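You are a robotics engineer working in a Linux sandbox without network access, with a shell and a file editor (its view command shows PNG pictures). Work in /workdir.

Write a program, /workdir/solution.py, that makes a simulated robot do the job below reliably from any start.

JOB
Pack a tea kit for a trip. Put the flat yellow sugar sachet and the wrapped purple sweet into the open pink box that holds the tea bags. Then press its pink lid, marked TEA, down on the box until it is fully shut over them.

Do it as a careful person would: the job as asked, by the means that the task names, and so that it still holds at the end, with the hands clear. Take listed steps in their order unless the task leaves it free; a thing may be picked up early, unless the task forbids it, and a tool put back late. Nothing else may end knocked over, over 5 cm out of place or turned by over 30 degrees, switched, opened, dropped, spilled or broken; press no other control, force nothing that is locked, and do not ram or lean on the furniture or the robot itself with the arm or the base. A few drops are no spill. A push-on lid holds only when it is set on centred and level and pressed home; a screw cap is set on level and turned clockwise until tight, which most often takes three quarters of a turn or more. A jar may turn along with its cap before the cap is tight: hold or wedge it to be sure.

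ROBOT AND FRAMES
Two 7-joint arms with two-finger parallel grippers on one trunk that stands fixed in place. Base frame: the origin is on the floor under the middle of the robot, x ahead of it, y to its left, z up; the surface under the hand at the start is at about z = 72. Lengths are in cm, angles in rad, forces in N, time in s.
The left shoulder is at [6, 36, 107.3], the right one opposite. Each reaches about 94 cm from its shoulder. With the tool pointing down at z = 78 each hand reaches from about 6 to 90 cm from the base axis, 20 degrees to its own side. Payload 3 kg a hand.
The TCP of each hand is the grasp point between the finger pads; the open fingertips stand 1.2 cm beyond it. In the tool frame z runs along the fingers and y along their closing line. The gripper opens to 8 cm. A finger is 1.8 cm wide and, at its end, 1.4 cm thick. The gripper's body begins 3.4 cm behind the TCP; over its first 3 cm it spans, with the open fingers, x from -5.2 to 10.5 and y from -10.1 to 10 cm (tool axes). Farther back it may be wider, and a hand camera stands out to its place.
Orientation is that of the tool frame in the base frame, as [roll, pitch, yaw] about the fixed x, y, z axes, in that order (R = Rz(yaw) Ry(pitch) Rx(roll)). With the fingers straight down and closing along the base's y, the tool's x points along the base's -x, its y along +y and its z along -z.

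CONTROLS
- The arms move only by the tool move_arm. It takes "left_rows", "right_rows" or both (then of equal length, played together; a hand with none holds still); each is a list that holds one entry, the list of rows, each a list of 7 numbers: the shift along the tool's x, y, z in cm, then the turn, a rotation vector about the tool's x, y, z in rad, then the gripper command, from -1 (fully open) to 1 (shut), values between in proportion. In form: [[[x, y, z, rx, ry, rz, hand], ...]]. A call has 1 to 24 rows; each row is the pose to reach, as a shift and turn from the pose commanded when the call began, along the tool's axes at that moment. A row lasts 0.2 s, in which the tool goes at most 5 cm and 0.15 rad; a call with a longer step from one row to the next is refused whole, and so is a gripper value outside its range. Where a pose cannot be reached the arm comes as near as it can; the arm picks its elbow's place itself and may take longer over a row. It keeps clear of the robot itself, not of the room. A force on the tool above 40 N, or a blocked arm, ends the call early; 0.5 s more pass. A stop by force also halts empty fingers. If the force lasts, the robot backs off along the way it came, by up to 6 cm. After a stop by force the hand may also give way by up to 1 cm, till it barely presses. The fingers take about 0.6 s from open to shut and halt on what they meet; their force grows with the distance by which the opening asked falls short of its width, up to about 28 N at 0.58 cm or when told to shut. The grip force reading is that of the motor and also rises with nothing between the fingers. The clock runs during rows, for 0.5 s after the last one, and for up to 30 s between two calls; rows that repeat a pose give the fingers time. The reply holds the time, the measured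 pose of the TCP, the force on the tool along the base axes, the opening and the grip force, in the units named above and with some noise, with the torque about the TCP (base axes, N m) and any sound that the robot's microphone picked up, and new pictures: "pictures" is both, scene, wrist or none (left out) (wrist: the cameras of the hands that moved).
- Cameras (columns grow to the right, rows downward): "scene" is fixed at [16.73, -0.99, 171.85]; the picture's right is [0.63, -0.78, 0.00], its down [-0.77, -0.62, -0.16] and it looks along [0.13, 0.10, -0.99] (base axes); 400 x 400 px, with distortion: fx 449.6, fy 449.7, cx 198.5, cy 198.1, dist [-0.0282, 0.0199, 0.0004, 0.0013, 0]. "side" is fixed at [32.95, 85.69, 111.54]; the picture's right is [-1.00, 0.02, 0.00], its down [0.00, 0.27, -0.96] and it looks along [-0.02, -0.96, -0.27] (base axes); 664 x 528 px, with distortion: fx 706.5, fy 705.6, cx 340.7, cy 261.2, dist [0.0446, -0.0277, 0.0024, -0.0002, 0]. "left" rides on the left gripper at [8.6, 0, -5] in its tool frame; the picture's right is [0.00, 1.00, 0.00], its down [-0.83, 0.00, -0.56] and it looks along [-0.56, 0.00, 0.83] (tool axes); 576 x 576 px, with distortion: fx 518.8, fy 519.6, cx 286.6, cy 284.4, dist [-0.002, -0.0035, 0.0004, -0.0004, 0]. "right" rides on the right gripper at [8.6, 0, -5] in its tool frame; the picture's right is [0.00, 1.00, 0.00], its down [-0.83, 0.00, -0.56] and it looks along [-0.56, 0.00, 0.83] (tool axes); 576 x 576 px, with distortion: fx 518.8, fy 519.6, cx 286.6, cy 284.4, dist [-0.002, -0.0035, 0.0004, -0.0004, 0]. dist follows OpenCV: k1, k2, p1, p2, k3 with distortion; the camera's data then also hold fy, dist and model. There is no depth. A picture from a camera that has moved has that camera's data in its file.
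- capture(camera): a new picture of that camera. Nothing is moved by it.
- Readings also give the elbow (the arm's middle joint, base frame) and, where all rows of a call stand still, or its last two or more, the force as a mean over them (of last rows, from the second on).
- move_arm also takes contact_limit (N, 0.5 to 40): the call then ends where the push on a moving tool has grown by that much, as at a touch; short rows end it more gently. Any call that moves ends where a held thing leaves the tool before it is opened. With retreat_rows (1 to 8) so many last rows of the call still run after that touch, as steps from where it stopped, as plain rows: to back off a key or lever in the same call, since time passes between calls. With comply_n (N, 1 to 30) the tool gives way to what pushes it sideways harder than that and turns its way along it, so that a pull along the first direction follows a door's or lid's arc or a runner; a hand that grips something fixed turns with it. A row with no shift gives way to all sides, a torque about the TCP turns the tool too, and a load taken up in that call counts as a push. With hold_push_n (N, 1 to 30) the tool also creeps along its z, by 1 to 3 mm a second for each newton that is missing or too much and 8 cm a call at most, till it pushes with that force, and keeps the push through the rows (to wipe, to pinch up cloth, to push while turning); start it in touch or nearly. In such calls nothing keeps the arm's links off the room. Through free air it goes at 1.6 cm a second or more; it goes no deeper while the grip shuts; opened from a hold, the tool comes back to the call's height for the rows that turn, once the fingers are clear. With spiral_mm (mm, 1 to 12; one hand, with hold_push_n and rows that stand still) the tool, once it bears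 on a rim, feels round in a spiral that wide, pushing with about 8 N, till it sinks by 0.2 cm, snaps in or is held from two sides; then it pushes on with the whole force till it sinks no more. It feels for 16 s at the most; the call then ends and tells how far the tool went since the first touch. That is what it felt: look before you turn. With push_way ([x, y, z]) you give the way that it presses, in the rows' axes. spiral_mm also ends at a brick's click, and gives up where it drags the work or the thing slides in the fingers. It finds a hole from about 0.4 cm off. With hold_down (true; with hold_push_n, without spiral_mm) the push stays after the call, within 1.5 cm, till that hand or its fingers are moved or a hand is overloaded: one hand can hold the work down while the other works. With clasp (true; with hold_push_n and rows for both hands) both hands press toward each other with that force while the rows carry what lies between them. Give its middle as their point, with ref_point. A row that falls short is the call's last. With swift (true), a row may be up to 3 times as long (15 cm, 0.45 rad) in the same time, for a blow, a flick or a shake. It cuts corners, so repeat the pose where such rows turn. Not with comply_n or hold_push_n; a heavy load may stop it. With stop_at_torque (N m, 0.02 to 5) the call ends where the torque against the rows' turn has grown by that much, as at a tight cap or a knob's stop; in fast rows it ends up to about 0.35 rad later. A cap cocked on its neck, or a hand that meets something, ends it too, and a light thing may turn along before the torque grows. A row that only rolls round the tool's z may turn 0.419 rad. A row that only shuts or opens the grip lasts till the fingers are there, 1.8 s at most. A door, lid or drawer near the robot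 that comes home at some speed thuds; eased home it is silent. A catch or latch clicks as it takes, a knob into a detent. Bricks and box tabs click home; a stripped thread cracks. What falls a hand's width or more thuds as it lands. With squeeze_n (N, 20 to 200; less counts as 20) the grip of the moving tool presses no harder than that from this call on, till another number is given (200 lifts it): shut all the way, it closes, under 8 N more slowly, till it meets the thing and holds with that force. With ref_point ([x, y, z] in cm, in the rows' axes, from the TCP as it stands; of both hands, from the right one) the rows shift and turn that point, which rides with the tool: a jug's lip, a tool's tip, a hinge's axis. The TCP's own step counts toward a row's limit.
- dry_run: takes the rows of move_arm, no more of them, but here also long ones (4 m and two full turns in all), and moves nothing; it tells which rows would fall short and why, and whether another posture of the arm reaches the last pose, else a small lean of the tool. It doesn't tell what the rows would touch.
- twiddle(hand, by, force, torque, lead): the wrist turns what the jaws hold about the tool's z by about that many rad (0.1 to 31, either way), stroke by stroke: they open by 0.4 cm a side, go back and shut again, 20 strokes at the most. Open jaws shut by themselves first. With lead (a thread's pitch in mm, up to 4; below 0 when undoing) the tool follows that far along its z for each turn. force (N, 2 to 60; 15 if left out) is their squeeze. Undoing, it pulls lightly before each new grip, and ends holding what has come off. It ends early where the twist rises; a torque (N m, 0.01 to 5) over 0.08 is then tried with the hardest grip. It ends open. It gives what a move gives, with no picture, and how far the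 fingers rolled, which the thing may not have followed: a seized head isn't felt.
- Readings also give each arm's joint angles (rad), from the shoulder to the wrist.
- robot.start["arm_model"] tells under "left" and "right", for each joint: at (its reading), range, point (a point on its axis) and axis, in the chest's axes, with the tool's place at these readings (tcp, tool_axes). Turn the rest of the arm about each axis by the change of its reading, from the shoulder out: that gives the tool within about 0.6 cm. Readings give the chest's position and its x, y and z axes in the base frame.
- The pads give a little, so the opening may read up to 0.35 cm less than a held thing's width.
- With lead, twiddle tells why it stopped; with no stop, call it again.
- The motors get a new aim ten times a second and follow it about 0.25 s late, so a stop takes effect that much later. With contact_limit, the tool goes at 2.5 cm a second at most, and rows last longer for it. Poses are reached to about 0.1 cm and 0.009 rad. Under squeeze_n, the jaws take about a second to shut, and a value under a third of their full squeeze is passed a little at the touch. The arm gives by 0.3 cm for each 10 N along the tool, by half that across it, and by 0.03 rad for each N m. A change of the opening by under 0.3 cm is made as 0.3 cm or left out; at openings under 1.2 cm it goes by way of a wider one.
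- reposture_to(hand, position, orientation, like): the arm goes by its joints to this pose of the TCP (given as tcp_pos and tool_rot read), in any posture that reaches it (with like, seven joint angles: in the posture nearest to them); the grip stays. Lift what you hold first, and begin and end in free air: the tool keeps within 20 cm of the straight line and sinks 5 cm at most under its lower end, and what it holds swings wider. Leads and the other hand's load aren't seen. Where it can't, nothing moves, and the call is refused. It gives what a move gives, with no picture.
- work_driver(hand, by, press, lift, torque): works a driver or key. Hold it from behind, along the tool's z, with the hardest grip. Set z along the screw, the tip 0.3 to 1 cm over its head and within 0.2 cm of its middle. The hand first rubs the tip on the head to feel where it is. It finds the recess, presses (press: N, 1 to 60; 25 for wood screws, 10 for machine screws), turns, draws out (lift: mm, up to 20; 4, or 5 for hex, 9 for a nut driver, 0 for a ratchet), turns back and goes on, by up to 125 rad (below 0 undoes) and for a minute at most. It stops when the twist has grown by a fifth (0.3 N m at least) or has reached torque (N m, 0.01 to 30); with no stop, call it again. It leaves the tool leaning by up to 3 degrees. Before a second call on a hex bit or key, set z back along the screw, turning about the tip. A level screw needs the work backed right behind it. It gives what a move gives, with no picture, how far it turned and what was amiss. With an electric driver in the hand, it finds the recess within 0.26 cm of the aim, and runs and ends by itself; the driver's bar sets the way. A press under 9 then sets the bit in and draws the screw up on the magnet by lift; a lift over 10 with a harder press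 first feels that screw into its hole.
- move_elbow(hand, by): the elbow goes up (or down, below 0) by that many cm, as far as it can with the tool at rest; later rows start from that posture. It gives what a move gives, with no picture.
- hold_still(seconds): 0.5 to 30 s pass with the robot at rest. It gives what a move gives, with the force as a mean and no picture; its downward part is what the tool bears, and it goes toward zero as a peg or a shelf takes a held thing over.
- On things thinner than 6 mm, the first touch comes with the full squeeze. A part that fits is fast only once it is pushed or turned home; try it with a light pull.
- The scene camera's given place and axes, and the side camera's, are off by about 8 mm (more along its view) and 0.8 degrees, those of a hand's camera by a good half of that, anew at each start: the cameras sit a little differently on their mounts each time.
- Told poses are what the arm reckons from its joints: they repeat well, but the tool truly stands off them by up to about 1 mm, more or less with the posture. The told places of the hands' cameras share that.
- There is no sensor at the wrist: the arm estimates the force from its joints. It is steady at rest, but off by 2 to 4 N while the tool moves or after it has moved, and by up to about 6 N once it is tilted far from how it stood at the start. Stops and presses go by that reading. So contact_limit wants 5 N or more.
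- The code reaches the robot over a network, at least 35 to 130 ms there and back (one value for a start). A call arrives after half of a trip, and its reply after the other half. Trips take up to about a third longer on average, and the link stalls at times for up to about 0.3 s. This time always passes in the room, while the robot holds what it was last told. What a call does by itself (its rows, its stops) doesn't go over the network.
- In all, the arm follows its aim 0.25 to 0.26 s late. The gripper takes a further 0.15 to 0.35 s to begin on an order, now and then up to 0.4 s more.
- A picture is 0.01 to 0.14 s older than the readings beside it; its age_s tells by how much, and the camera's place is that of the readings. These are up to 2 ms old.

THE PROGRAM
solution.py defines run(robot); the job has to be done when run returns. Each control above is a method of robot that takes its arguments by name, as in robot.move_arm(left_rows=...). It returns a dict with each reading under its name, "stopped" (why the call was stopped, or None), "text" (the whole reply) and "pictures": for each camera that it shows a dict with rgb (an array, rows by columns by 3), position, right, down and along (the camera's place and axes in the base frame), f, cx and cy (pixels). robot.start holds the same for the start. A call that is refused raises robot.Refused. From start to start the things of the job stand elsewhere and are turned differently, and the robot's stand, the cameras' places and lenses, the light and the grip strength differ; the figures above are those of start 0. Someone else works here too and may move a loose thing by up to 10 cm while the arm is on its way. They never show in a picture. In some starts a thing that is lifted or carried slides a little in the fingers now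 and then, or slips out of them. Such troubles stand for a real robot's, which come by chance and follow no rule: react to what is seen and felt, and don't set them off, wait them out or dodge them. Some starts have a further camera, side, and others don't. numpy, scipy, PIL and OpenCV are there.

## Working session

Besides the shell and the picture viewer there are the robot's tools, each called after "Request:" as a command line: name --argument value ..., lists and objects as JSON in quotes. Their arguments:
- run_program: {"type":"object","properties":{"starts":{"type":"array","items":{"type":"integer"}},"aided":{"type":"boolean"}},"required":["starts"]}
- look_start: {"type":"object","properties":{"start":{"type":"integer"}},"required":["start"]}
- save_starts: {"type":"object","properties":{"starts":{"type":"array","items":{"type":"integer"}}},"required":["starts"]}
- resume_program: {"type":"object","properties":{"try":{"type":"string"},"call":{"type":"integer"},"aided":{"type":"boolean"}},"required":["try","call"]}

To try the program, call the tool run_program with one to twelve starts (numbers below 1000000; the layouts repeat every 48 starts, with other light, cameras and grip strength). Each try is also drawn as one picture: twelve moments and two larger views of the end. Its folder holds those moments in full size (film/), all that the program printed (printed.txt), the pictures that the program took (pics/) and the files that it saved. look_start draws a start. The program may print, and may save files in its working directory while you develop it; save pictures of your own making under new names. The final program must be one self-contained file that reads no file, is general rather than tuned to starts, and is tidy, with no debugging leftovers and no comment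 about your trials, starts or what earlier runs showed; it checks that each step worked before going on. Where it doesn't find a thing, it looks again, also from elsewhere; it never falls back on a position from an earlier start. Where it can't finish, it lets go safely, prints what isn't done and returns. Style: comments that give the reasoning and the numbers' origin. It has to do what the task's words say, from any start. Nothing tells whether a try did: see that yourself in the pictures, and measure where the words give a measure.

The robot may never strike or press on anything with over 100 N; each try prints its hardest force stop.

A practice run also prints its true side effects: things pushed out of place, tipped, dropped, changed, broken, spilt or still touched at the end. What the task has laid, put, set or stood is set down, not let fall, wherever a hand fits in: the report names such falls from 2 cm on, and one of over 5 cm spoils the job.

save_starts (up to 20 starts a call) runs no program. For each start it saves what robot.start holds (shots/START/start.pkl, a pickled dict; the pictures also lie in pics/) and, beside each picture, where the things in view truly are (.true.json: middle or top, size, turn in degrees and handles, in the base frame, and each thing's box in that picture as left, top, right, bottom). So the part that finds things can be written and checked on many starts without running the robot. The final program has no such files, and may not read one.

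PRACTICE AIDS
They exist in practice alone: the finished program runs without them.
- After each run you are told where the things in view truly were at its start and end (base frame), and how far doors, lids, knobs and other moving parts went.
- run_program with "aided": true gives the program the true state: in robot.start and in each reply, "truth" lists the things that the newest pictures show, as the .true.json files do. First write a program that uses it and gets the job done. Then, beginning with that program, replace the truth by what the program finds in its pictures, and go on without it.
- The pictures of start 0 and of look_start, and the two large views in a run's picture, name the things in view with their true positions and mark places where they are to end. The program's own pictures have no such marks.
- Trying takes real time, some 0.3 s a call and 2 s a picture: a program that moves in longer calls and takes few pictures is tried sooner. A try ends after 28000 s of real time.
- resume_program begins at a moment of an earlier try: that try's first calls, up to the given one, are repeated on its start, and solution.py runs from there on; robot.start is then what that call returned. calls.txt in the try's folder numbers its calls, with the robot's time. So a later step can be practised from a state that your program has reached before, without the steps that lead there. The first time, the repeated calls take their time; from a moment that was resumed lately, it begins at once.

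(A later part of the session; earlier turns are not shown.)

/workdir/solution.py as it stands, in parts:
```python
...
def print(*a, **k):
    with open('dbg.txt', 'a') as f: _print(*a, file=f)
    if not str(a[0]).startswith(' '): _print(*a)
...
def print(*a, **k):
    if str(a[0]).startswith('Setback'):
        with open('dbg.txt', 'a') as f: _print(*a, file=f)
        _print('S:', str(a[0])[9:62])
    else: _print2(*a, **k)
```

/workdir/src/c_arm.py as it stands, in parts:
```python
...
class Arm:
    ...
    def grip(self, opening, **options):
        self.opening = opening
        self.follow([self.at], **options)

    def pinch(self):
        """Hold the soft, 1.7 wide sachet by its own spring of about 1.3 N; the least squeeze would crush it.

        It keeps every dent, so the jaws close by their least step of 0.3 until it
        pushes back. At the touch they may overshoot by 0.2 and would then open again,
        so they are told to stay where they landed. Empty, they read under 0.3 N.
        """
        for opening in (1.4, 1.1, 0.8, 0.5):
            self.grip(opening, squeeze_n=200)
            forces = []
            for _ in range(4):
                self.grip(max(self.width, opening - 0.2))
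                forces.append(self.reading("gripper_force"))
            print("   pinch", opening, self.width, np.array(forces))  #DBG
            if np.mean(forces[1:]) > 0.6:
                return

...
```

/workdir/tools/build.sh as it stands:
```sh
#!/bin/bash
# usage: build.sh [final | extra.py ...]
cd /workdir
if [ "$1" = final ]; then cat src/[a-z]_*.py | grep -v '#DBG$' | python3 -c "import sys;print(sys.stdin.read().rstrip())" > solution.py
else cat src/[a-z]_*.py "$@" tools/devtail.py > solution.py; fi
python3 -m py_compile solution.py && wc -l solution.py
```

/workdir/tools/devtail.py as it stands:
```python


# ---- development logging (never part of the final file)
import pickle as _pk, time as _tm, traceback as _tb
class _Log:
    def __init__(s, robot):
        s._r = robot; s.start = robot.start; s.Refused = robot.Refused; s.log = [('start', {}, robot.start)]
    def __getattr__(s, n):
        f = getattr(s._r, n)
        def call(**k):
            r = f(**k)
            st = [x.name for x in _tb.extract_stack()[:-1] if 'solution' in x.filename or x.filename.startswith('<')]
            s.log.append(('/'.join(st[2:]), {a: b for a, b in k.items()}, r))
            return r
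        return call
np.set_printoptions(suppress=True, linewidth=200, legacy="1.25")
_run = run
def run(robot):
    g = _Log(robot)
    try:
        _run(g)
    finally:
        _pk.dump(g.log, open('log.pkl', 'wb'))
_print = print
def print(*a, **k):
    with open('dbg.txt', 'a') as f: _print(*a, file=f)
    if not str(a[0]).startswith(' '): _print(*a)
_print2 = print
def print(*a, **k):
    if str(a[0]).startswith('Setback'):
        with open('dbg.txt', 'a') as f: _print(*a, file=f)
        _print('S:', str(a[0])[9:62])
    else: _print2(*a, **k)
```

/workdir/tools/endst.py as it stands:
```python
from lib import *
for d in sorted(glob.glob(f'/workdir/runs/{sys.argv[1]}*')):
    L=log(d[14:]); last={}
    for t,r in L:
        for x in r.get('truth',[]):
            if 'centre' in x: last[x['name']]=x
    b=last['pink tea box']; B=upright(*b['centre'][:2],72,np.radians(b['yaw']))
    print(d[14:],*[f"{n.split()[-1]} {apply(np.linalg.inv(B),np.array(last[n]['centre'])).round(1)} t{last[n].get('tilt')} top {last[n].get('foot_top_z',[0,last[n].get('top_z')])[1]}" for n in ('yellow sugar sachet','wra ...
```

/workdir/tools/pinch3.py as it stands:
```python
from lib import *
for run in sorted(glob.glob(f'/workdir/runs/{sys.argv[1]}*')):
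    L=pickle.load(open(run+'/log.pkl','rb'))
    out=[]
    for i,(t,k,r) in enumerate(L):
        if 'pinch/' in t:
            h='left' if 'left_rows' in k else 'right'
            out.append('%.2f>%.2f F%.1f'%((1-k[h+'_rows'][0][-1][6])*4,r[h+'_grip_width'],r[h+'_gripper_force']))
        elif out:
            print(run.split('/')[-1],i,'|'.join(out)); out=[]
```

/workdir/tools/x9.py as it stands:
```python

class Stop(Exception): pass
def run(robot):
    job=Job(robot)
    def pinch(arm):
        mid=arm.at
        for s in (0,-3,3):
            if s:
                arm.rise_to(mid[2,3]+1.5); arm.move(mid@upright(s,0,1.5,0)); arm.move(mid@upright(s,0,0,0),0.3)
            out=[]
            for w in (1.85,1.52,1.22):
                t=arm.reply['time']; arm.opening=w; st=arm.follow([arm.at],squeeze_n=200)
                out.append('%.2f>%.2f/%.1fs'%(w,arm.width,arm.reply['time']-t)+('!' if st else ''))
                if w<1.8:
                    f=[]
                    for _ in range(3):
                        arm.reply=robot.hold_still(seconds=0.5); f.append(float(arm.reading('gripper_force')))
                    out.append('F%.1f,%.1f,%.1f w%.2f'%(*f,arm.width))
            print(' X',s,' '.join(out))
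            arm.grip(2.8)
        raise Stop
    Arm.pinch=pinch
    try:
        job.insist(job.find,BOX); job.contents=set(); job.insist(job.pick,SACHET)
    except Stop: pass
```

Request:
run_program --starts '[161,174,160,25,175,164]' --aided true

```text
start 161: the program ran to its end; ended at 291 s after 176 calls; force stops 0; side effects: none; picture: runs/038_start161/film.png
truly, at the start (base frame, cm): yellow sugar sachet middle [40.0, -10.0, 72.3]; pink tea box top [28.9, -0.9, 72.3], turned -128.0 degrees; wrapped sweet middle [29.8, 12.6, 72.5], turned -76.0 degrees; pink tea box middle [28.9, -0.9, 74.3], turned -128.0 degrees; gold-banded cup middle [54.2, 27.8, 75.5], turned 165.0 degrees; pink sugar box lid middle [61.5, -5.0, 76.5], turned 28.0 degrees; water bottle middle [70.0, -31.0, 82.6], turned -90.0 degrees; sponge middle [57.0, -28.0, 73.6]; pink sugar box middle [61.5, -5.0, 74.3], turned 28.0 degrees; gold-banded cup middle [56.6, 17.6, 75.5], turned 175.0 degrees; small paper scrap middle [70.4, 42.7, 72.1], its own corners [[69.9, 43.8, 72.1], [69.9, 41.6, 72.1], [70.9, 41.6, 72.1], [70.9, 43.8, 72.0]], 100% lying open; pink tea box lid middle [39.0, 29.0, 72.5], turned -90.0 degrees; tea bag middle [28.9, -0.9, 74.4]; tea bag middle [28.9, -0.9, 73.6]; teaspoon middle [59.0, -41.0, 72.7], turned -1.0 degrees; black napkin holder middle [72.5, 11.5, 75.7], turned -140.0 degrees
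truly, at the end (base frame, cm): yellow sugar sachet middle [29.0, -1.0, 75.3]; pink tea box top [29.1, -1.0, 72.3], turned -129.0 degrees; wrapped sweet middle [27.3, -1.4, 75.5], turned -65.0 degrees; pink tea box middle [29.1, -1.0, 74.3], turned -129.0 degrees; teaspoon middle [60.0, -46.0, 72.7], turned 3.0 degrees; gold-banded cup middle [54.2, 27.8, 75.5], turned 165.0 degrees
truly, parts that move: kettle base contact slides from 0 (shut) to 4 (open) mm: -0 at the start, -0 to -0 on the way, -0 at the end
Done: the sachet and the sweet are in the tea box and its lid is shut.

start 174: the program ran to its end; ended at 273 s after 160 calls; force stops 0; side effects: none; picture: runs/038_start174/film.png
truly, at the start (base frame, cm): yellow sugar sachet middle [35.0, -15.0, 72.3]; pink tea box top [38.5, 5.5, 72.3], turned -70.0 degrees; wrapped sweet middle [27.3, -12.3, 72.5], turned -94.0 degrees; pink tea box middle [38.5, 5.5, 74.3], turned -70.0 degrees; lid middle [65.0, -36.0, 93.0], turned -90.0 degrees; pink sugar box lid middle [56.5, -10.0, 76.5], turned 28.0 degrees; gold-banded cup middle [49.2, 22.8, 75.5], turned 165.0 degrees; small paper scrap middle [65.4, 37.7, 72.1], its own corners [[64.9, 38.8, 72.1], [64.9, 36.6, 72.1], [65.9, 36.6, 72.1], [65.9, 38.8, 72.0]], 100% lying open; water bottle middle [65.0, -36.0, 82.6], turned -90.0 degrees; pink sugar box middle [56.5, -10.0, 74.3], turned 28.0 degrees; sponge middle [52.0, -33.0, 73.6]; gold-banded cup middle [51.6, 12.6, 75.5], turned 175.0 degrees; kettle base contact middle [76.5, -13.0, 74.6], slid to -0.0 (shut 0.0, open 0.4); pink tea box lid middle [34.0, 24.0, 72.5], turned -90.0 degrees; black napkin holder middle [67.5, 6.5, 75.7], turned -140.0 degrees; black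 kettle base middle [76.5, -13.0, 73.2], turned -90.0 degrees
truly, at the end (base frame, cm): yellow sugar sachet middle [38.6, 5.6, 75.3]; pink tea box top [38.5, 5.4, 72.3], turned -70.0 degrees; wrapped sweet middle [38.0, 3.5, 75.2], turned -13.0 degrees; pink tea box middle [38.5, 5.4, 74.3], turned -70.0 degrees; teaspoon middle [55.0, -51.0, 72.7], turned 3.0 degrees; teaspoon middle [54.0, -46.0, 72.7], turned -1.0 degrees; sponge middle [52.0, -33.0, 73.6]; clear zip bag middle [63.1, 80.5, 72.9]; paper napkin middle [62.7, 80.3, 72.5], its own corners [[58.2, 85.7, 72.4], [59.9, 74.0, 72.5], [67.2, 75.0, 72.5], [65.6, 86.7, 72.5]], 100% lying open; small paper scrap middle [65.4, 37.7, 72.1], its own corners [[64.9, 38.8, 72.1], [64.9, 36.6, 72.1], [65.9, 36.6, 72.1], [65.9, 38.8, 72.0]], 100% lying open; kettle switch middle [80.7, 75.9, 90.5], turned to 0.0 degrees (shut 0.0, open 14.0)
truly, parts that move: kettle base contact slides from 0 (shut) to 4 (open) mm: -0 at the start, -0 to -0 on the way, -0 at the end; kettle switch turns from 0 (shut) to 14 (open) degrees: 0 at the start, 0 to 0 on the way, 0 at the end
Done: the sachet and the sweet are in the tea box and its lid is shut.

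start 160: the program ran to its end; ended at 241 s after 143 calls; force stops 0; side effects: none; picture: runs/038_start160/film.png
truly, at the start (base frame, cm): yellow sugar sachet middle [55.0, -15.0, 72.3]; pink tea box top [43.0, 12.5, 72.3], turned -24.0 degrees; wrapped sweet middle [56.3, 10.3, 72.5], turned -152.0 degrees; pink tea box middle [43.0, 12.5, 74.3], turned -24.0 degrees; tea bag middle [43.0, 12.5, 74.4]; tea bag middle [43.0, 12.5, 73.6]; tea bag middle [43.0, 12.5, 72.8]; pink tea box lid middle [54.0, 24.0, 72.5], turned -90.0 degrees; pink sugar box lid middle [76.5, -10.0, 76.5], turned 28.0 degrees; gold-banded cup middle [69.2, 22.9, 75.5], turned 165.0 degrees; pink sugar box middle [76.5, -10.0, 74.3], turned 28.0 degrees; gold-banded cup middle [71.6, 12.6, 75.5], turned 175.0 degrees
truly, at the end (base frame, cm): yellow sugar sachet middle [43.0, 12.2, 75.0]; pink tea box top [42.9, 12.3, 72.3], turned -25.0 degrees; wrapped sweet middle [44.0, 10.5, 75.4], turned -137.0 degrees; pink tea box middle [42.9, 12.3, 74.3], turned -25.0 degrees
truly, parts that move: kettle base contact slides from 0 (shut) to 4 (open) mm: -0 at the start, -0 to -0 on the way, -0 at the end
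Done: the sachet and the sweet are in the tea box and its lid is shut.

start 25: the program ran to its end; ended at 243 s after 145 calls; force stops 0; side effects: none; picture: runs/038_start25/film.png
truly, at the start (base frame, cm): yellow sugar sachet middle [35.0, -10.0, 72.3]; pink tea box top [36.0, 16.1, 72.3], turned 102.0 degrees; wrapped sweet middle [22.8, 19.0, 72.5], turned -98.0 degrees; pink tea box middle [36.0, 16.1, 74.3], turned 102.0 degrees; pink sugar box lid middle [56.5, -5.0, 76.5], turned 28.0 degrees; gold-banded cup middle [49.2, 27.9, 75.5], turned 165.0 degrees; pink sugar box middle [56.5, -5.0, 74.3], turned 28.0 degrees; black napkin holder middle [67.5, 11.5, 75.7], turned -140.0 degrees; small paper scrap middle [65.4, 42.7, 72.1], its own corners [[64.9, 43.8, 72.1], [64.9, 41.6, 72.1], [65.9, 41.6, 72.1], [65.9, 43.8, 72.0]], 100% lying open; gold-banded cup middle [51.6, 17.6, 75.5], turned 175.0 degrees; pink tea box lid middle [34.0, 29.0, 72.5], turned -90.0 degrees; lid middle [65.0, -31.0, 93.0], turned -90.0 degrees; kettle base contact middle [76.5, -8.0, 74.6], slid to -0.0 (shut 0.0, open 0.4); black kettle base middle [76.5, -8.0, 73.2], turned -90.0 degrees; tea bag middle [36.0, 16.1, 74.4]; water bottle middle [65.0, -31.0, 82.6], turned -90.0 degrees
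truly, at the end (base frame, cm): yellow sugar sachet middle [36.0, 15.9, 75.2]; pink tea box top [36.0, 16.0, 72.3], turned 103.0 degrees; wrapped sweet middle [35.6, 13.4, 74.9], turned -21.0 degrees; pink tea box middle [36.0, 16.0, 74.3], turned 103.0 degrees; teaspoon middle [55.0, -46.0, 72.7], turned 3.0 degrees; teaspoon middle [54.0, -41.0, 72.7], turned -1.0 degrees; lid middle [65.0, -31.0, 93.0], turned -90.0 degrees; small paper scrap middle [65.4, 42.7, 72.1], its own corners [[64.9, 43.8, 72.1], [64.9, 41.6, 72.1], [65.9, 41.6, 72.1], [65.9, 43.8, 72.0]], 100% lying open; gold-banded cup middle [49.2, 27.9, 75.5], turned 165.0 degrees; water bottle middle [65.0, -31.0, 82.6], turned -90.0 degrees; sponge middle [52.0, -28.0, 73.6]; clear zip bag middle [63.1, 85.5, 72.9]; paper napkin middle [62.7, 85.4, 72.5], its own corners [[58.2, 90.7, 72.4], [59.9, 79.0, 72.5], [67.2, 80.0, 72.5], [65.6, 91.7, 72.5]], 100% lying open
truly, parts that move: kettle base contact slides from 0 (shut) to 4 (open) mm: -0 at the start, -0 to -0 on the way, -0 at the end
Done: the sachet and the sweet are in the tea box and its lid is shut.

start 175: the program ran to its end; ended at 268 s after 162 calls; force stops 0; side effects: none; picture: runs/038_start175/film.png
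truly, at the start (base frame, cm): yellow sugar sachet middle [35.0, -15.0, 72.3]; pink tea box top [35.5, 10.2, 72.3], turned -132.0 degrees; wrapped sweet middle [28.1, -22.5, 72.5], turned 137.0 degrees; pink tea box middle [35.5, 10.2, 74.3], turned -132.0 degrees; lid middle [65.0, -36.0, 93.0], turned -90.0 degrees; pink sugar box lid middle [56.5, -10.0, 76.5], turned 28.0 degrees; gold-banded cup middle [49.2, 22.8, 75.5], turned 165.0 degrees; pink sugar box middle [56.5, -10.0, 74.3], turned 28.0 degrees; water bottle middle [65.0, -36.0, 82.6], turned -90.0 degrees; pink tea box lid middle [34.0, 24.0, 72.5], turned -90.0 degrees; gold-banded cup middle [51.6, 12.6, 75.5], turned 175.0 degrees; kettle base contact middle [76.5, -13.0, 74.6], slid to -0.0 (shut 0.0, open 0.4); black kettle base middle [76.5, -13.0, 73.2], turned -90.0 degrees; tea bag middle [35.5, 10.2, 74.4]; sponge middle [52.0, -33.0, 73.6]; black napkin holder middle [67.5, 6.5, 75.7], turned -140.0 degrees
truly, at the end (base frame, cm): yellow sugar sachet middle [35.5, 10.2, 75.2]; pink tea box top [35.5, 10.3, 72.3], turned -132.0 degrees; wrapped sweet middle [33.2, 9.2, 74.9], turned 91.0 degrees; pink tea box middle [35.5, 10.3, 74.3], turned -132.0 degrees; teaspoon middle [55.0, -51.0, 72.7], turned 3.0 degrees; lid middle [65.0, -36.0, 93.0], turned -90.0 degrees; teaspoon middle [54.0, -46.0, 72.7], turned -1.0 degrees; water bottle middle [65.0, -36.0, 82.6], turned -90.0 degrees; sponge middle [52.0, -33.0, 73.6]; clear zip bag middle [63.1, 80.5, 72.9]; paper napkin middle [62.7, 80.3, 72.5], its own corners [[58.2, 85.7, 72.4], [59.9, 74.0, 72.5], [67.2, 75.0, 72.5], [65.6, 86.7, 72.5]], 100% lying open; small paper scrap middle [65.4, 37.7, 72.1], its own corners [[64.9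, 38.8, 72.1], [64.9, 36.6, 72.1], [65.9, 36.6, 72.1], [65.9, 38.8, 72.0]], 100% lying open; kettle switch middle [80.7, 75.9, 90.5], turned to 0.0 degrees (shut 0.0, open 14.0)
truly, parts that move: kettle base contact slides from 0 (shut) to 4 (open) mm: -0 at the start, -0 to -0 on the way, -0 at the end; kettle switch turns from 0 (shut) to 14 (open) degrees: 0 at the start, 0 to 0 on the way, 0 at the end
Done: the sachet and the sweet are in the tea box and its lid is shut.

start 164: the program ran to its end; ended at 237 s after 150 calls; force stops 0; side effects: none; picture: runs/038_start164/film.png
truly, at the start (base frame, cm): yellow sugar sachet middle [35.0, -5.0, 72.3]; pink tea box top [23.8, 21.3, 72.3], turned -69.0 degrees; wrapped sweet middle [43.6, -5.9, 72.5], turned -57.0 degrees; pink tea box middle [23.8, 21.3, 74.3], turned -69.0 degrees; pink sugar box lid middle [56.5, 0.0, 76.5], turned 28.0 degrees; pink tea box lid middle [34.0, 34.0, 72.5], turned -90.0 degrees; gold-banded cup middle [49.2, 32.9, 75.5], turned 165.0 degrees; pink sugar box middle [56.5, 0.0, 74.3], turned 28.0 degrees; gold-banded cup middle [51.6, 22.6, 75.5], turned 175.0 degrees; lid middle [65.0, -26.0, 93.0], turned -90.0 degrees; tea bag middle [23.8, 21.3, 74.4]; black napkin holder middle [67.5, 16.5, 75.7], turned -140.0 degrees; sponge middle [52.0, -23.0, 73.6]; water bottle middle [65.0, -26.0, 82.6], turned -90.0 degrees; kettle base contact middle [76.5, -3.0, 74.6], slid to -0.0 (shut 0.0, open 0.4); small paper scrap middle [65.4, 47.7, 72.1], its own corners [[64.9, 48.8, 72.1], [64.9, 46.6, 72.1], [65.9, 46.6, 72.1], [65.9, 48.8, 72.0]], 100% lying open
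truly, at the end (base frame, cm): yellow sugar sachet middle [23.7, 21.2, 75.1]; wrapped sweet middle [23.4, 19.2, 75.3], turned -13.0 degrees; pink tea box middle [23.8, 21.3, 74.3], turned -68.0 degrees; gold-banded cup middle [49.2, 32.9, 75.5], turned 165.0 degrees; small paper scrap middle [65.4, 47.7, 72.1], its own corners [[64.9, 48.8, 72.1], [64.9, 46.6, 72.1], [65.9, 46.6, 72.1], [65.9, 48.8, 72.0]], 100% lying open; lid middle [65.0, -26.0, 93.0], turned -90.0 degrees
truly, parts that move: kettle base contact slides from 0 (shut) to 4 (open) mm: -0 at the start, -0 to -0 on the way, -0 at the end
Done: the sachet and the sweet are in the tea box and its lid is shut.
```

```bash
cd /workdir/tools; python3 pinch3.py 038; python3 endst.py 038; grep -h -c Setback ../runs/038*/dbg.txt
```

```text
038_start160 39 1.40>1.32 F1.7|1.32>1.32 F1.3|1.32>1.30 F0.7|1.30>1.30 F0.9|1.30>1.30 F0.7
038_start161 49 1.40>1.43 F0.0|1.43>1.43 F0.0|1.43>1.43 F0.2|1.43>1.43 F0.1|1.43>1.43 F0.0|1.10>1.13 F0.1|1.13>1.13 F0.1|1.13>1.13 F0.1|1.13>1.13 F0.2|1.13>1.13 F0.0|0.80>0.62 F3.3|0.62>0.19 F14.1|0.60>0.65 F2.0|0.65>0.65 F2.0|0.65>0.65 F2.0
038_start164 41 1.40>1.44 F0.9|1.44>1.44 F0.4|1.44>1.44 F1.7|1.44>1.44 F0.9|1.44>1.44 F1.6
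038_start174 49 1.40>1.46 F0.0|1.46>1.46 F0.0|1.46>1.46 F0.2|1.46>1.46 F0.1|1.46>1.46 F0.1|1.10>1.14 F0.0|1.14>1.14 F0.0|1.14>1.14 F0.1|1.14>1.14 F0.1|1.14>1.14 F0.0|0.80>0.74 F1.5|0.74>0.74 F1.6|0.74>0.74 F1.8|0.74>0.74 F1.8|0.74>0.74 F1.8
038_start175 49 1.40>1.36 F0.1|1.36>1.36 F0.0|1.36>1.36 F0.0|1.36>1.36 F0.0|1.36>1.36 F0.0|1.10>1.07 F0.5|1.07>1.07 F0.0|1.07>1.07 F0.2|1.07>1.07 F0.0|1.07>1.07 F0.6|0.80>0.84 F1.3|0.84>0.84 F1.1|0.84>0.84 F1.6|0.84>0.84 F1.7|0.84>0.84 F1.4
038_start25 50 1.40>1.42 F0.0|1.42>1.42 F0.1|1.42>1.42 F0.1|1.42>1.42 F0.0|1.42>1.42 F0.1|1.10>1.12 F0.0|1.12>1.12 F0.0|1.12>1.12 F0.1|1.12>1.12 F0.1|1.12>1.12 F0.0|0.80>0.76 F1.2|0.76>0.76 F1.8|0.76>0.76 F1.8|0.76>0.76 F1.7|0.76>0.76 F1.6
038_start160 | sachet [ 0.1 -0.   3. ] tNone top 75.5 | sweet [ 1.8 -1.2  3.4] t29 top 76.8 | lid [0.  0.  4.5] t0 top 77.0
038_start161 | sachet [ 0.1 -0.1  3.3] tNone top 76.0 | sweet [ 1.4 -1.1  3.5] t32 top 77.0 | lid [ 0.  -0.   4.5] t0 top 77.0
038_start164 | sachet [ 0.1 -0.1  3.1] tNone top 75.6 | sweet [ 1.8 -1.2  3.3] t32 top 76.6 | lid [0.  0.  4.5] t0 top 77.0
038_start174 | sachet [-0.2  0.2  3.3] tNone top 76.0 | sweet [ 1.6 -1.1  3.2] t21 top 76.4 | lid [0.  0.  4.5] t0 top 77.0
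038_start175 | sachet [0.1 0.1 3.2] tNone top 75.9 | sweet [ 2.4 -1.   2.9] t19 top 75.9 | lid [0.  0.  4.5] t0 top 77.0
038_start25 | sachet [-0.1  0.   3.2] tNone top 76.0 | sweet [-2.4  1.   2.9] t19 top 75.7 | lid [0.  0.  4.5] t0 top 77.0
0
0
0
0
0
0
```

```bash
cd /workdir; sed -i 's/for w in (1.85,1.52,1.22)/for w in (1.78,1.42)/; s/if w<1.8:/if w<1.7:/' tools/x9.py; tools/build.sh tools/x9.py
```

```text
1302 solution.py
```

Request:
run_program --starts '[161,174,175,25,162,208,209,222]' --aided true

```text
start 161: the program ran to its end; ended at 93 s after 57 calls; force stops 0; side effects: none; picture: runs/039_start161/film.png
truly, at the start (base frame, cm): yellow sugar sachet middle [40.0, -10.0, 72.3]; pink tea box top [28.9, -0.9, 72.3], turned -128.0 degrees; wrapped sweet middle [29.8, 12.6, 72.5], turned -76.0 degrees; pink tea box middle [28.9, -0.9, 74.3], turned -128.0 degrees; gold-banded cup middle [54.2, 27.8, 75.5], turned 165.0 degrees; pink sugar box lid middle [61.5, -5.0, 76.5], turned 28.0 degrees; water bottle middle [70.0, -31.0, 82.6], turned -90.0 degrees; sponge middle [57.0, -28.0, 73.6]; pink sugar box middle [61.5, -5.0, 74.3], turned 28.0 degrees; gold-banded cup middle [56.6, 17.6, 75.5], turned 175.0 degrees; small paper scrap middle [70.4, 42.7, 72.1], its own corners [[69.9, 43.8, 72.1], [69.9, 41.6, 72.1], [70.9, 41.6, 72.1], [70.9, 43.8, 72.0]], 100% lying open; pink tea box lid middle [39.0, 29.0, 72.5], turned -90.0 degrees; tea bag middle [28.9, -0.9, 74.4]; tea bag middle [28.9, -0.9, 73.6]; teaspoon middle [59.0, -41.0, 72.7], turned -1.0 degrees; black napkin holder middle [72.5, 11.5, 75.7], turned -140.0 degrees
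truly, at the end (base frame, cm): yellow sugar sachet middle [40.0, -10.0, 72.4]; wrapped sweet middle [29.8, 12.6, 72.5], turned -76.0 degrees; pink tea box middle [28.9, -0.9, 74.3], turned -128.0 degrees; tea bag middle [28.9, -0.9, 74.4]; pink sugar box middle [61.5, -5.0, 74.3], turned 28.0 degrees; pink sugar box lid middle [61.5, -5.0, 76.5], turned 28.0 degrees; sponge middle [57.0, -28.0, 73.6]; gold-banded cup middle [56.6, 17.6, 75.5], turned 175.0 degrees; black napkin holder middle [72.5, 11.5, 75.7], turned -140.0 degrees; water bottle middle [70.0, -31.0, 82.6], turned -90.0 degrees; pink tea box lid middle [39.0, 29.0, 72.5], turned -90.0 degrees; gold-banded cup middle [54.2, 27.8, 75.5], turned 165.0 degrees; teaspoon middle [60.0, -46.0, 72.7], turned 3.0 degrees; black kettle base middle [81.5, -8.0, 73.2], turned -90.0 degrees
truly, parts that move: kettle base contact slides from 0 (shut) to 4 (open) mm: -0 at the start, -0 to -0 on the way, -0 at the end

start 174: the program ran to its end; ended at 93 s after 57 calls; force stops 0; side effects: none; picture: runs/039_start174/film.png
truly, at the start (base frame, cm): yellow sugar sachet middle [35.0, -15.0, 72.3]; pink tea box top [38.5, 5.5, 72.3], turned -70.0 degrees; wrapped sweet middle [27.3, -12.3, 72.5], turned -94.0 degrees; pink tea box middle [38.5, 5.5, 74.3], turned -70.0 degrees; lid middle [65.0, -36.0, 93.0], turned -90.0 degrees; pink sugar box lid middle [56.5, -10.0, 76.5], turned 28.0 degrees; gold-banded cup middle [49.2, 22.8, 75.5], turned 165.0 degrees; small paper scrap middle [65.4, 37.7, 72.1], its own corners [[64.9, 38.8, 72.1], [64.9, 36.6, 72.1], [65.9, 36.6, 72.1], [65.9, 38.8, 72.0]], 100% lying open; water bottle middle [65.0, -36.0, 82.6], turned -90.0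 degrees; pink sugar box middle [56.5, -10.0, 74.3], turned 28.0 degrees; sponge middle [52.0, -33.0, 73.6]; gold-banded cup middle [51.6, 12.6, 75.5], turned 175.0 degrees; kettle base contact middle [76.5, -13.0, 74.6], slid to -0.0 (shut 0.0, open 0.4); pink tea box lid middle [34.0, 24.0, 72.5], turned -90.0 degrees; black napkin holder middle [67.5, 6.5, 75.7], turned -140.0 degrees; black kettle base middle [76.5, -13.0, 73.2], turned -90.0 degrees
truly, at the end (base frame, cm): yellow sugar sachet middle [35.1, -15.0, 72.4]; wrapped sweet middle [27.3, -12.3, 72.5], turned -94.0 degrees; pink tea box middle [38.5, 5.5, 74.3], turned -70.0 degrees; tea bag middle [38.5, 5.5, 74.4]; pink sugar box middle [56.5, -10.0, 74.3], turned 28.0 degrees; pink sugar box lid middle [56.5, -10.0, 76.5], turned 28.0 degrees; sponge middle [52.0, -33.0, 73.6]; gold-banded cup middle [51.6, 12.6, 75.5], turned 175.0 degrees; teaspoon middle [55.0, -51.0, 72.7], turned 3.0 degrees; teaspoon middle [54.0, -46.0, 72.7], turned -1.0 degrees; black napkin holder middle [67.5, 6.5, 75.7], turned -140.0 degrees; pink tea box lid middle [34.0, 24.0, 72.5], turned -90.0 degrees; gold-banded cup middle [49.2, 22.8, 75.5], turned 165.0 degrees; black kettle base middle [76.5, -13.0, 73.2], turned -90.0 degrees
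truly, parts that move: kettle base contact slides from 0 (shut) to 4 (open) mm: -0 at the start, -0 to -0 on the way, -0 at the end; kettle switch turns from 0 (shut) to 14 (open) degrees: 0 at the start, 0 to 0 on the way, 0 at the end

start 175: the program ran to its end; ended at 98 s after 57 calls; force stops 0; side effects: none; picture: runs/039_start175/film.png
truly, at the start (base frame, cm): yellow sugar sachet middle [35.0, -15.0, 72.3]; pink tea box top [35.5, 10.2, 72.3], turned -132.0 degrees; wrapped sweet middle [28.1, -22.5, 72.5], turned 137.0 degrees; pink tea box middle [35.5, 10.2, 74.3], turned -132.0 degrees; lid middle [65.0, -36.0, 93.0], turned -90.0 degrees; pink sugar box lid middle [56.5, -10.0, 76.5], turned 28.0 degrees; gold-banded cup middle [49.2, 22.8, 75.5], turned 165.0 degrees; pink sugar box middle [56.5, -10.0, 74.3], turned 28.0 degrees; water bottle middle [65.0, -36.0, 82.6], turned -90.0 degrees; pink tea box lid middle [34.0, 24.0, 72.5], turned -90.0 degrees; gold-banded cup middle [51.6, 12.6, 75.5], turned 175.0 degrees; kettle base contact middle [76.5, -13.0, 74.6], slid to -0.0 (shut 0.0, open 0.4); black kettle base middle [76.5, -13.0, 73.2], turned -90.0 degrees; tea bag middle [35.5, 10.2, 74.4]; sponge middle [52.0, -33.0, 73.6]; black napkin holder middle [67.5, 6.5, 75.7], turned -140.0 degrees
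truly, at the end (base frame, cm): yellow sugar sachet middle [35.0, -15.0, 72.4]; pink tea box top [35.5, 10.2, 72.3], turned -132.0 degrees; wrapped sweet middle [28.1, -22.5, 72.5], turned 137.0 degrees; pink tea box middle [35.5, 10.2, 74.3], turned -132.0 degrees; pink sugar box middle [56.5, -10.0, 74.3], turned 28.0 degrees; pink sugar box lid middle [56.5, -10.0, 76.5], turned 28.0 degrees; tea bag middle [35.5, 10.2, 74.4]; sponge middle [52.0, -33.0, 73.6]; gold-banded cup middle [51.6, 12.6, 75.5], turned 175.0 degrees; teaspoon middle [55.0, -51.0, 72.7], turned 3.0 degrees; lid middle [65.0, -36.0, 93.0], turned -90.0 degrees; teaspoon middle [54.0, -46.0, 72.7], turned -1.0 degrees; black napkin holder middle [67.5, 6.5, 75.7], turned -140.0 degrees; water bottle middle [65.0, -36.0, 82.6], turned -90.0 degrees; pink tea box lid middle [34.0, 24.0, 72.5], turned -90.0 degrees; gold-banded cup middle [49.2, 22.8, 75.5], turned 165.0 degrees
truly, parts that move: kettle base contact slides from 0 (shut) to 4 (open) mm: -0 at the start, -0 to -0 on the way, -0 at the end; kettle switch turns from 0 (shut) to 14 (open) degrees: 0 at the start, 0 to 0 on the way, 0 at the end

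start 25: the program ran to its end; ended at 89 s after 58 calls; force stops 0; side effects: none; picture: runs/039_start25/film.png
truly, at the start (base frame, cm): yellow sugar sachet middle [35.0, -10.0, 72.3]; pink tea box top [36.0, 16.1, 72.3], turned 102.0 degrees; wrapped sweet middle [22.8, 19.0, 72.5], turned -98.0 degrees; pink tea box middle [36.0, 16.1, 74.3], turned 102.0 degrees; pink sugar box lid middle [56.5, -5.0, 76.5], turned 28.0 degrees; gold-banded cup middle [49.2, 27.9, 75.5], turned 165.0 degrees; pink sugar box middle [56.5, -5.0, 74.3], turned 28.0 degrees; black napkin holder middle [67.5, 11.5, 75.7], turned -140.0 degrees; small paper scrap middle [65.4, 42.7, 72.1], its own corners [[64.9, 43.8, 72.1], [64.9, 41.6, 72.1], [65.9, 41.6, 72.1], [65.9, 43.8, 72.0]], 100% lying open; gold-banded cup middle [51.6, 17.6, 75.5], turned 175.0 degrees; pink tea box lid middle [34.0, 29.0, 72.5], turned -90.0 degrees; lid middle [65.0, -31.0, 93.0], turned -90.0 degrees; kettle base contact middle [76.5, -8.0, 74.6], slid to -0.0 (shut 0.0, open 0.4); black kettle base middle [76.5, -8.0, 73.2], turned -90.0 degrees; tea bag middle [36.0, 16.1, 74.4]; water bottle middle [65.0, -31.0, 82.6], turned -90.0 degrees
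truly, at the end (base frame, cm): yellow sugar sachet middle [35.0, -10.0, 72.3]; pink tea box top [36.0, 16.1, 72.3], turned 102.0 degrees; wrapped sweet middle [22.8, 19.0, 72.5], turned -98.0 degrees; pink tea box middle [36.0, 16.1, 74.3], turned 102.0 degrees; pink sugar box middle [56.5, -5.0, 74.3], turned 28.0 degrees; pink sugar box lid middle [56.5, -5.0, 76.5], turned 28.0 degrees; sponge middle [52.0, -28.0, 73.6]; tea bag middle [36.0, 16.1, 74.4]; gold-banded cup middle [51.6, 17.6, 75.5], turned 175.0 degrees; teaspoon middle [54.0, -41.0, 72.7], turned -1.0 degrees; water bottle middle [65.0, -31.0, 82.6], turned -90.0 degrees; pink tea box lid middle [34.0, 29.0, 72.5], turned -90.0 degrees; black napkin holder middle [67.5, 11.5, 75.7], turned -140.0 degrees; small paper scrap middle [65.4, 42.7, 72.1], its own corners [[64.9, 43.8, 72.1], [64.9, 41.6, 72.1], [65.9, 41.6, 72.1], [65.9, 43.8, 72.0]], 100% lying open; lid middle [65.0, -31.0, 93.0], turned -90.0 degrees; gold-banded cup middle [49.2, 27.9, 75.5], turned 165.0 degrees
truly, parts that move: kettle base contact slides from 0 (shut) to 4 (open) mm: -0 at the start, -0 to -0 on the way, -0 at the end

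start 162: the program ran to its end; ended at 105 s after 59 calls; force stops 0; side effects: none; picture: runs/039_start162/film.png
truly, at the start (base frame, cm): yellow sugar sachet middle [40.0, -5.0, 72.3]; pink tea box top [32.9, 13.6, 72.3], turned -169.0 degrees; wrapped sweet middle [50.9, 14.7, 72.5], turned 138.0 degrees; pink tea box middle [32.9, 13.6, 74.3], turned -169.0 degrees; pink sugar box lid middle [61.5, 0.0, 76.5], turned 28.0 degrees; pink tea box lid middle [39.0, 34.0, 72.5], turned -90.0 degrees; pink sugar box middle [61.5, 0.0, 74.3], turned 28.0 degrees; gold-banded cup middle [54.2, 32.8, 75.5], turned 165.0 degrees; sponge middle [57.0, -23.0, 73.6]; water bottle middle [70.0, -26.0, 82.6], turned -90.0 degrees; gold-banded cup middle [56.6, 22.6, 75.5], turned 175.0 degrees; tea bag middle [32.9, 13.6, 74.4]; kettle base contact middle [81.5, -3.0, 74.6], slid to -0.0 (shut 0.0, open 0.4); black kettle base middle [81.5, -3.0, 73.2], turned -90.0 degrees; small paper scrap middle [70.4, 47.7, 72.1], its own corners [[69.9, 48.8, 72.1], [69.9, 46.6, 72.1], [70.9, 46.6, 72.1], [70.9, 48.8, 72.0]], 100% lying open; black napkin holder middle [72.5, 16.5, 75.7], turned -140.0 degrees
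truly, at the end (base frame, cm): yellow sugar sachet middle [40.0, -5.0, 72.4]; pink tea box top [32.9, 13.6, 72.3], turned -169.0 degrees; wrapped sweet middle [50.9, 14.7, 72.5], turned 138.0 degrees; pink tea box middle [32.9, 13.6, 74.3], turned -169.0 degrees; tea bag middle [32.9, 13.6, 74.4]; pink sugar box middle [61.5, 0.0, 74.3], turned 28.0 degrees; pink sugar box lid middle [61.5, 0.0, 76.5], turned 28.0 degrees; sponge middle [57.0, -23.0, 73.6]; gold-banded cup middle [56.6, 22.6, 75.5], turned 175.0 degrees; pink tea box lid middle [39.0, 34.0, 72.5], turned -90.0 degrees; gold-banded cup middle [54.2, 32.8, 75.5], turned 165.0 degrees; black napkin holder middle [72.5, 16.5, 75.7], turned -140.0 degrees; small paper scrap middle [70.4, 47.7, 72.1], its own corners [[69.9, 48.8, 72.1], [69.9, 46.6, 72.1], [70.9, 46.6, 72.1], [70.9, 48.8, 72.0]], 100% lying open
truly, parts that move: kettle base contact slides from 0 (shut) to 4 (open) mm: -0 at the start, -0 to -0 on the way, -0 at the end

start 208: the program ran to its end; ended at 99 s after 58 calls; force stops 0; side effects: none; picture: runs/039_start208/film.png
truly, at the start (base frame, cm): yellow sugar sachet middle [55.0, -15.0, 72.3]; pink tea box top [43.0, 12.5, 72.3], turned -25.0 degrees; wrapped sweet middle [56.3, 10.3, 72.5], turned -152.0 degrees; pink tea box middle [43.0, 12.5, 74.3], turned -25.0 degrees; pink tea box lid middle [54.0, 24.0, 72.5], turned -90.0 degrees; tea bag middle [43.0, 12.5, 74.4]; tea bag middle [43.0, 12.5, 73.6]; tea bag middle [43.0, 12.5, 72.8]; pink sugar box lid middle [76.5, -10.0, 76.5], turned 28.0 degrees; sponge middle [72.0, -33.0, 73.6]; pink sugar box middle [76.5, -10.0, 74.3], turned 28.0 degrees; water bottle middle [85.0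, -36.0, 82.6], turned -90.0 degrees; gold-banded cup middle [69.2, 22.8, 75.5], turned 165.0 degrees; gold-banded cup middle [71.6, 12.6, 75.5], turned 175.0 degrees; teaspoon middle [74.0, -46.0, 72.7], turned -1.0 degrees; kettle base contact middle [96.5, -13.0, 74.6], slid to -0.0 (shut 0.0, open 0.4)
truly, at the end (base frame, cm): yellow sugar sachet middle [55.0, -15.0, 72.4]; pink tea box top [43.0, 12.5, 72.3], turned -25.0 degrees; wrapped sweet middle [56.3, 10.3, 72.5], turned -152.0 degrees; pink tea box middle [43.0, 12.5, 74.3], turned -25.0 degrees; pink sugar box middle [76.5, -10.0, 74.3], turned 28.0 degrees; pink sugar box lid middle [76.5, -10.0, 76.5], turned 28.0 degrees; sponge middle [72.0, -33.0, 73.6]; tea bag middle [43.0, 12.5, 74.4]; gold-banded cup middle [71.6, 12.6, 75.5], turned 175.0 degrees; black napkin holder middle [87.5, 6.5, 75.7], turned -140.0 degrees; water bottle middle [85.0, -36.0, 82.6], turned -90.0 degrees; pink tea box lid middle [54.0, 24.0, 72.5], turned -90.0 degrees; teaspoon middle [74.0, -46.0, 72.7], turned -1.0 degrees; gold-banded cup middle [69.2, 22.8, 75.5], turned 165.0 degrees; black kettle base middle [96.5, -13.0, 73.2], turned -90.0 degrees; kettle base contact middle [96.5, -13.0, 74.6], slid to -0.0 (shut 0.0, open 0.4)
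truly, parts that move: kettle base contact slides from 0 (shut) to 4 (open) mm: -0 at the start, -0 to -0 on the way, -0 at the end

start 209: the program ran to its end; ended at 89 s after 59 calls; force stops 0; side effects: none; picture: runs/039_start209/film.png
truly, at the start (base frame, cm): yellow sugar sachet middle [40.0, -10.0, 72.3]; pink tea box top [28.9, -0.9, 72.3], turned -128.0 degrees; wrapped sweet middle [29.8, 12.6, 72.5], turned -76.0 degrees; pink tea box middle [28.9, -0.9, 74.3], turned -128.0 degrees; gold-banded cup middle [54.2, 27.8, 75.5], turned 165.0 degrees; pink sugar box lid middle [61.5, -5.0, 76.5], turned 28.0 degrees; water bottle middle [70.0, -31.0, 82.6], turned -90.0 degrees; gold-banded cup middle [56.6, 17.6, 75.5], turned 175.0 degrees; pink sugar box middle [61.5, -5.0, 74.3], turned 28.0 degrees; pink tea box lid middle [39.0, 29.0, 72.5], turned -90.0 degrees; kettle base contact middle [81.5, -8.0, 74.6], slid to -0.0 (shut 0.0, open 0.4); black kettle base middle [81.5, -8.0, 73.2], turned -90.0 degrees; sponge middle [57.0, -28.0, 73.6]; black kettle base cord middle [82.4, -29.6, 72.9]; small paper scrap middle [70.4, 42.7, 72.1], its own corners [[69.9, 43.8, 72.1], [69.9, 41.6, 72.1], [70.9, 41.6, 72.1], [70.9, 43.8, 72.0]], 100% lying open; black napkin holder middle [72.5, 11.5, 75.7], turned -140.0 degrees
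truly, at the end (base frame, cm): yellow sugar sachet middle [40.0, -10.1, 72.4]; pink tea box top [28.9, -0.9, 72.3], turned -128.0 degrees; wrapped sweet middle [29.8, 12.6, 72.5], turned -76.0 degrees; pink tea box middle [28.9, -0.9, 74.3], turned -128.0 degrees; tea bag middle [28.9, -0.9, 74.4]; pink sugar box middle [61.5, -5.0, 74.3], turned 28.0 degrees; pink sugar box lid middle [61.5, -5.0, 76.5], turned 28.0 degrees; sponge middle [57.0, -28.0, 73.6]; gold-banded cup middle [56.6, 17.6, 75.5], turned 175.0 degrees; black napkin holder middle [72.5, 11.5, 75.7], turned -140.0 degrees; water bottle middle [70.0, -31.0, 82.6], turned -90.0 degrees; pink tea box lid middle [39.0, 29.0, 72.5], turned -90.0 degrees; gold-banded cup middle [54.2, 27.8, 75.5], turned 165.0 degrees; teaspoon middle [60.0, -46.0, 72.7], turned 3.0 degrees; black kettle base middle [81.5, -8.0, 73.2], turned -90.0 degrees
truly, parts that move: kettle base contact slides from 0 (shut) to 4 (open) mm: -0 at the start, -0 to -0 on the way, -0 at the end

start 222: the program ran to its end; ended at 97 s after 58 calls; force stops 0; side effects: none; picture: runs/039_start222/film.png
truly, at the start (base frame, cm): yellow sugar sachet middle [35.0, -15.0, 72.3]; pink tea box top [38.5, 5.5, 72.3], turned -70.0 degrees; wrapped sweet middle [27.3, -12.3, 72.5], turned -94.0 degrees; pink tea box middle [38.5, 5.5, 74.3], turned -70.0 degrees; gold-banded cup middle [49.2, 22.8, 75.5], turned 165.0 degrees; gold-banded cup middle [51.6, 12.6, 75.5], turned 175.0 degrees; pink sugar box lid middle [56.5, -10.0, 76.5], turned 28.0 degrees; small paper scrap middle [65.4, 37.7, 72.1], its own corners [[64.9, 38.8, 72.1], [64.9, 36.6, 72.1], [65.9, 36.6, 72.1], [65.9, 38.8, 72.0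]], 100% lying open; pink sugar box middle [56.5, -10.0, 74.3], turned 28.0 degrees; pink tea box lid middle [34.0, 24.0, 72.5], turned -90.0 degrees; water bottle middle [65.0, -36.0, 82.6], turned -90.0 degrees; black napkin holder middle [67.5, 6.5, 75.7], turned -140.0 degrees; tea bag middle [38.5, 5.5, 74.4]; kettle base contact middle [76.5, -13.0, 74.6], slid to -0.0 (shut 0.0, open 0.4); black kettle base middle [76.5, -13.0, 73.2], turned -90.0 degrees; sponge middle [52.0, -33.0, 73.6]
truly, at the end (base frame, cm): yellow sugar sachet middle [35.1, -15.0, 72.4]; pink tea box top [38.5, 5.5, 72.3], turned -70.0 degrees; wrapped sweet middle [27.3, -12.3, 72.5], turned -94.0 degrees; pink tea box middle [38.5, 5.5, 74.3], turned -70.0 degrees; tea bag middle [38.5, 5.5, 74.4]; pink sugar box middle [56.5, -10.0, 74.3], turned 28.0 degrees; pink sugar box lid middle [56.5, -10.0, 76.5], turned 28.0 degrees; sponge middle [52.0, -33.0, 73.6]; gold-banded cup middle [51.6, 12.6, 75.5], turned 175.0 degrees; teaspoon middle [55.0, -51.0, 72.7], turned 3.0 degrees; black napkin holder middle [67.5, 6.5, 75.7], turned -140.0 degrees; teaspoon middle [54.0, -46.0, 72.7], turned -1.0 degrees; pink tea box lid middle [34.0, 24.0, 72.5], turned -90.0 degrees; gold-banded cup middle [49.2, 22.8, 75.5], turned 165.0 degrees; black kettle base middle [76.5, -13.0, 73.2], turned -90.0 degrees
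truly, parts that move: kettle base contact slides from 0 (shut) to 4 (open) mm: -0 at the start, -0 to -0 on the way, -0 at the end; kettle switch turns from 0 (shut) to 14 (open) degrees: 0 at the start, 0 to 0 on the way, 0 at the end
```

```bash
cd /workdir; grep " X" runs/039*/dbg.txt | cut -c10-
```

```text
start161/dbg.txt: X 0 1.78>1.81/1.4s 1.42>1.24/1.1s F1.3,1.4,1.3 w1.24
start161/dbg.txt: X -3 1.78>1.76/1.2s 1.42>1.30/1.3s F1.6,1.6,1.6 w1.30
start161/dbg.txt: X 3 1.78>1.78/1.0s 1.42>1.54/1.9s F0.2,0.6,0.8 w1.35
start162/dbg.txt: X 0 1.78>1.83/1.2s 1.42>1.47/5.7s F0.8,1.2,1.1 w1.47
start162/dbg.txt: X -3 1.78>1.76/1.3s 1.42>1.30/1.2s F1.5,1.3,1.6 w1.30
start162/dbg.txt: X 3 1.78>1.81/1.2s 1.42>1.32/1.7s F0.8,1.0,1.7 w1.32
start174/dbg.txt: X 0 1.78>1.79/1.3s 1.42>1.53/1.6s F0.7,1.3,1.4 w1.27
start174/dbg.txt: X -3 1.78>1.78/1.2s 1.42>1.52/1.6s F1.1,0.9,0.9 w1.35
start174/dbg.txt: X 3 1.78>1.76/1.2s 1.42>1.26/2.0s F0.0,0.0,0.0 w1.46
start175/dbg.txt: X 0 1.78>1.80/5.6s 1.42>1.36/1.4s F1.2,1.3,1.0 w1.36
start175/dbg.txt: X -3 1.78>1.77/1.0s 1.42>1.30/1.0s F1.7,1.5,1.1 w1.30
start175/dbg.txt: X 3 1.78>1.80/5.6s 1.42>1.33/1.2s F1.1,1.0,1.3 w1.33
start208/dbg.txt: X 0 1.78>1.78/5.6s 1.42>1.33/1.1s F1.3,1.0,1.9 w1.33
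start208/dbg.txt: X -3 1.78>1.82/1.1s 1.42>1.26/1.2s F0.8,1.6,0.9 w1.26
start208/dbg.txt: X 3 1.78>1.75/1.2s 1.42>1.29/1.1s F1.2,1.2,1.0 w1.29
start209/dbg.txt: X 0 1.78>1.79/1.0s 1.42>1.23/1.2s F0.1,1.0,1.1 w1.35
start209/dbg.txt: X -3 1.78>1.77/1.1s 1.42>1.29/1.2s F1.2,1.4,1.5 w1.29
start209/dbg.txt: X 3 1.78>1.81/1.0s 1.42>1.25/1.1s F0.8,0.0,0.6 w1.35
start222/dbg.txt: X 0 1.78>1.76/1.2s 1.42>1.24/1.2s F0.5,0.3,0.1 w1.37
start222/dbg.txt: X -3 1.78>1.76/1.0s 1.42>1.24/1.2s F1.0,0.5,0.6 w1.35
start222/dbg.txt: X 3 1.78>1.76/1.2s 1.42>1.26/2.5s F0.6,0.5,0.1 w1.33
start25/dbg.txt: X 0 1.78>1.82/1.1s 1.42>1.44/1.0s F1.3,1.3,0.7 w1.44
start25/dbg.txt: X -3 1.78>1.76/1.0s 1.42>1.38/1.1s F1.3,1.0,0.8 w1.38
start25/dbg.txt: X 3 1.78>1.78/1.2s 1.42>1.40/0.9s F0.9,0.9,1.4 w1.40
```

```bash
cd /workdir; python3 - <<'E'
import sys,re; sys.path.insert(0,'tools'); from ed import edit
s=open('src/c_arm.py').read()
a=s.index('    def pinch(self):'); b=s.index('            forces = []')
s=s[:a]+'''    def pinch(self):
        """Hold the soft, 1.7 wide sachet by its own spring of about 1.3 N; the least squeeze would crush it.

        It keeps every dent, so the jaws stop just short of it, then close in their
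        least and slowest steps until it pushes back. At the touch they may overshoot
        by 0.2 and would then open again, so they are told to stay where they landed.
        Empty, they read under 0.3 N.
        """
        self.grip(1.8, squeeze_n=200)
        for opening in (1.42, 1.1, 0.8, 0.5):
            self.grip(opening)
'''+s[b:]
open('src/c_arm.py','w').write(s)
E
sed -n '/def pinch/,/def look/p' src/c_arm.py; tools/build.sh final; awk 'length>120{print FILENAME": "FNR": "length}' solution.py; python3 - <<'E'
import ast,sys
src=open('/workdir/solution.py').read(); t=ast.parse(src)
# unused locals / globals
for f in ast.walk(t):
    if isinstance(f,ast.FunctionDef):
        st={n.id for n in ast.walk(f) if isinstance(n,ast.Name) and isinstance(n.ctx,ast.Store)}
        ld={n.id for n in ast.walk(f) if isinstance(n,ast.Name) and isinstance(n.ctx,ast.Load)}
        ar={a.arg for a in f.args.args}
        u=(st|ar)-ld-{'_','self'}
        if u: print(f.name,u)
ld={n.id for n in ast.walk(t) if isinstance(n,ast.Name) and isinstance(n.ctx,ast.Load)}|{n.attr for n in ast.walk(t) if isinstance(n,ast.Attribute) and isinstance(n.ctx,ast.Load)}
for n in ast.walk(t):
    if isinstance(n,(ast.FunctionDef,ast.ClassDef)) and n.name not in ld: print('def',n.name)
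    if isinstance(n,ast.Attribute) and isinstance(n.ctx,ast.Store) and n.attr not in ld: print('attr',n.attr)
for n in t.body:
    if isinstance(n,ast.Assign):
        for x in ast.walk(n.targets[0]):
            if isinstance(x,ast.Name) and x.id not in ld: print('const',x.id)
E
```

```text
    def pinch(self):
        """Hold the soft, 1.7 wide sachet by its own spring of about 1.3 N; the least squeeze would crush it.

        It keeps every dent, so the jaws stop just short of it, then close in their
        least and slowest steps until it pushes back. At the touch they may overshoot
        by 0.2 and would then open again, so they are told to stay where they landed.
        Empty, they read under 0.3 N.
        """
        self.grip(1.8, squeeze_n=200)
        for opening in (1.42, 1.1, 0.8, 0.5):
            self.grip(opening)
            forces = []
            for _ in range(4):
                self.grip(max(self.width, opening - 0.2))
                forces.append(self.reading("gripper_force"))
            print("   pinch", opening, self.width, np.array(forces))  #DBG
            if np.mean(forces[1:]) > 0.6:
                return

    def look(self):
1222 solution.py
solution.py: 394: 122
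solution.py: 685: 124
solution.py: 978: 122
def run
def __init__
def __init__
def __init__
def __init__
```

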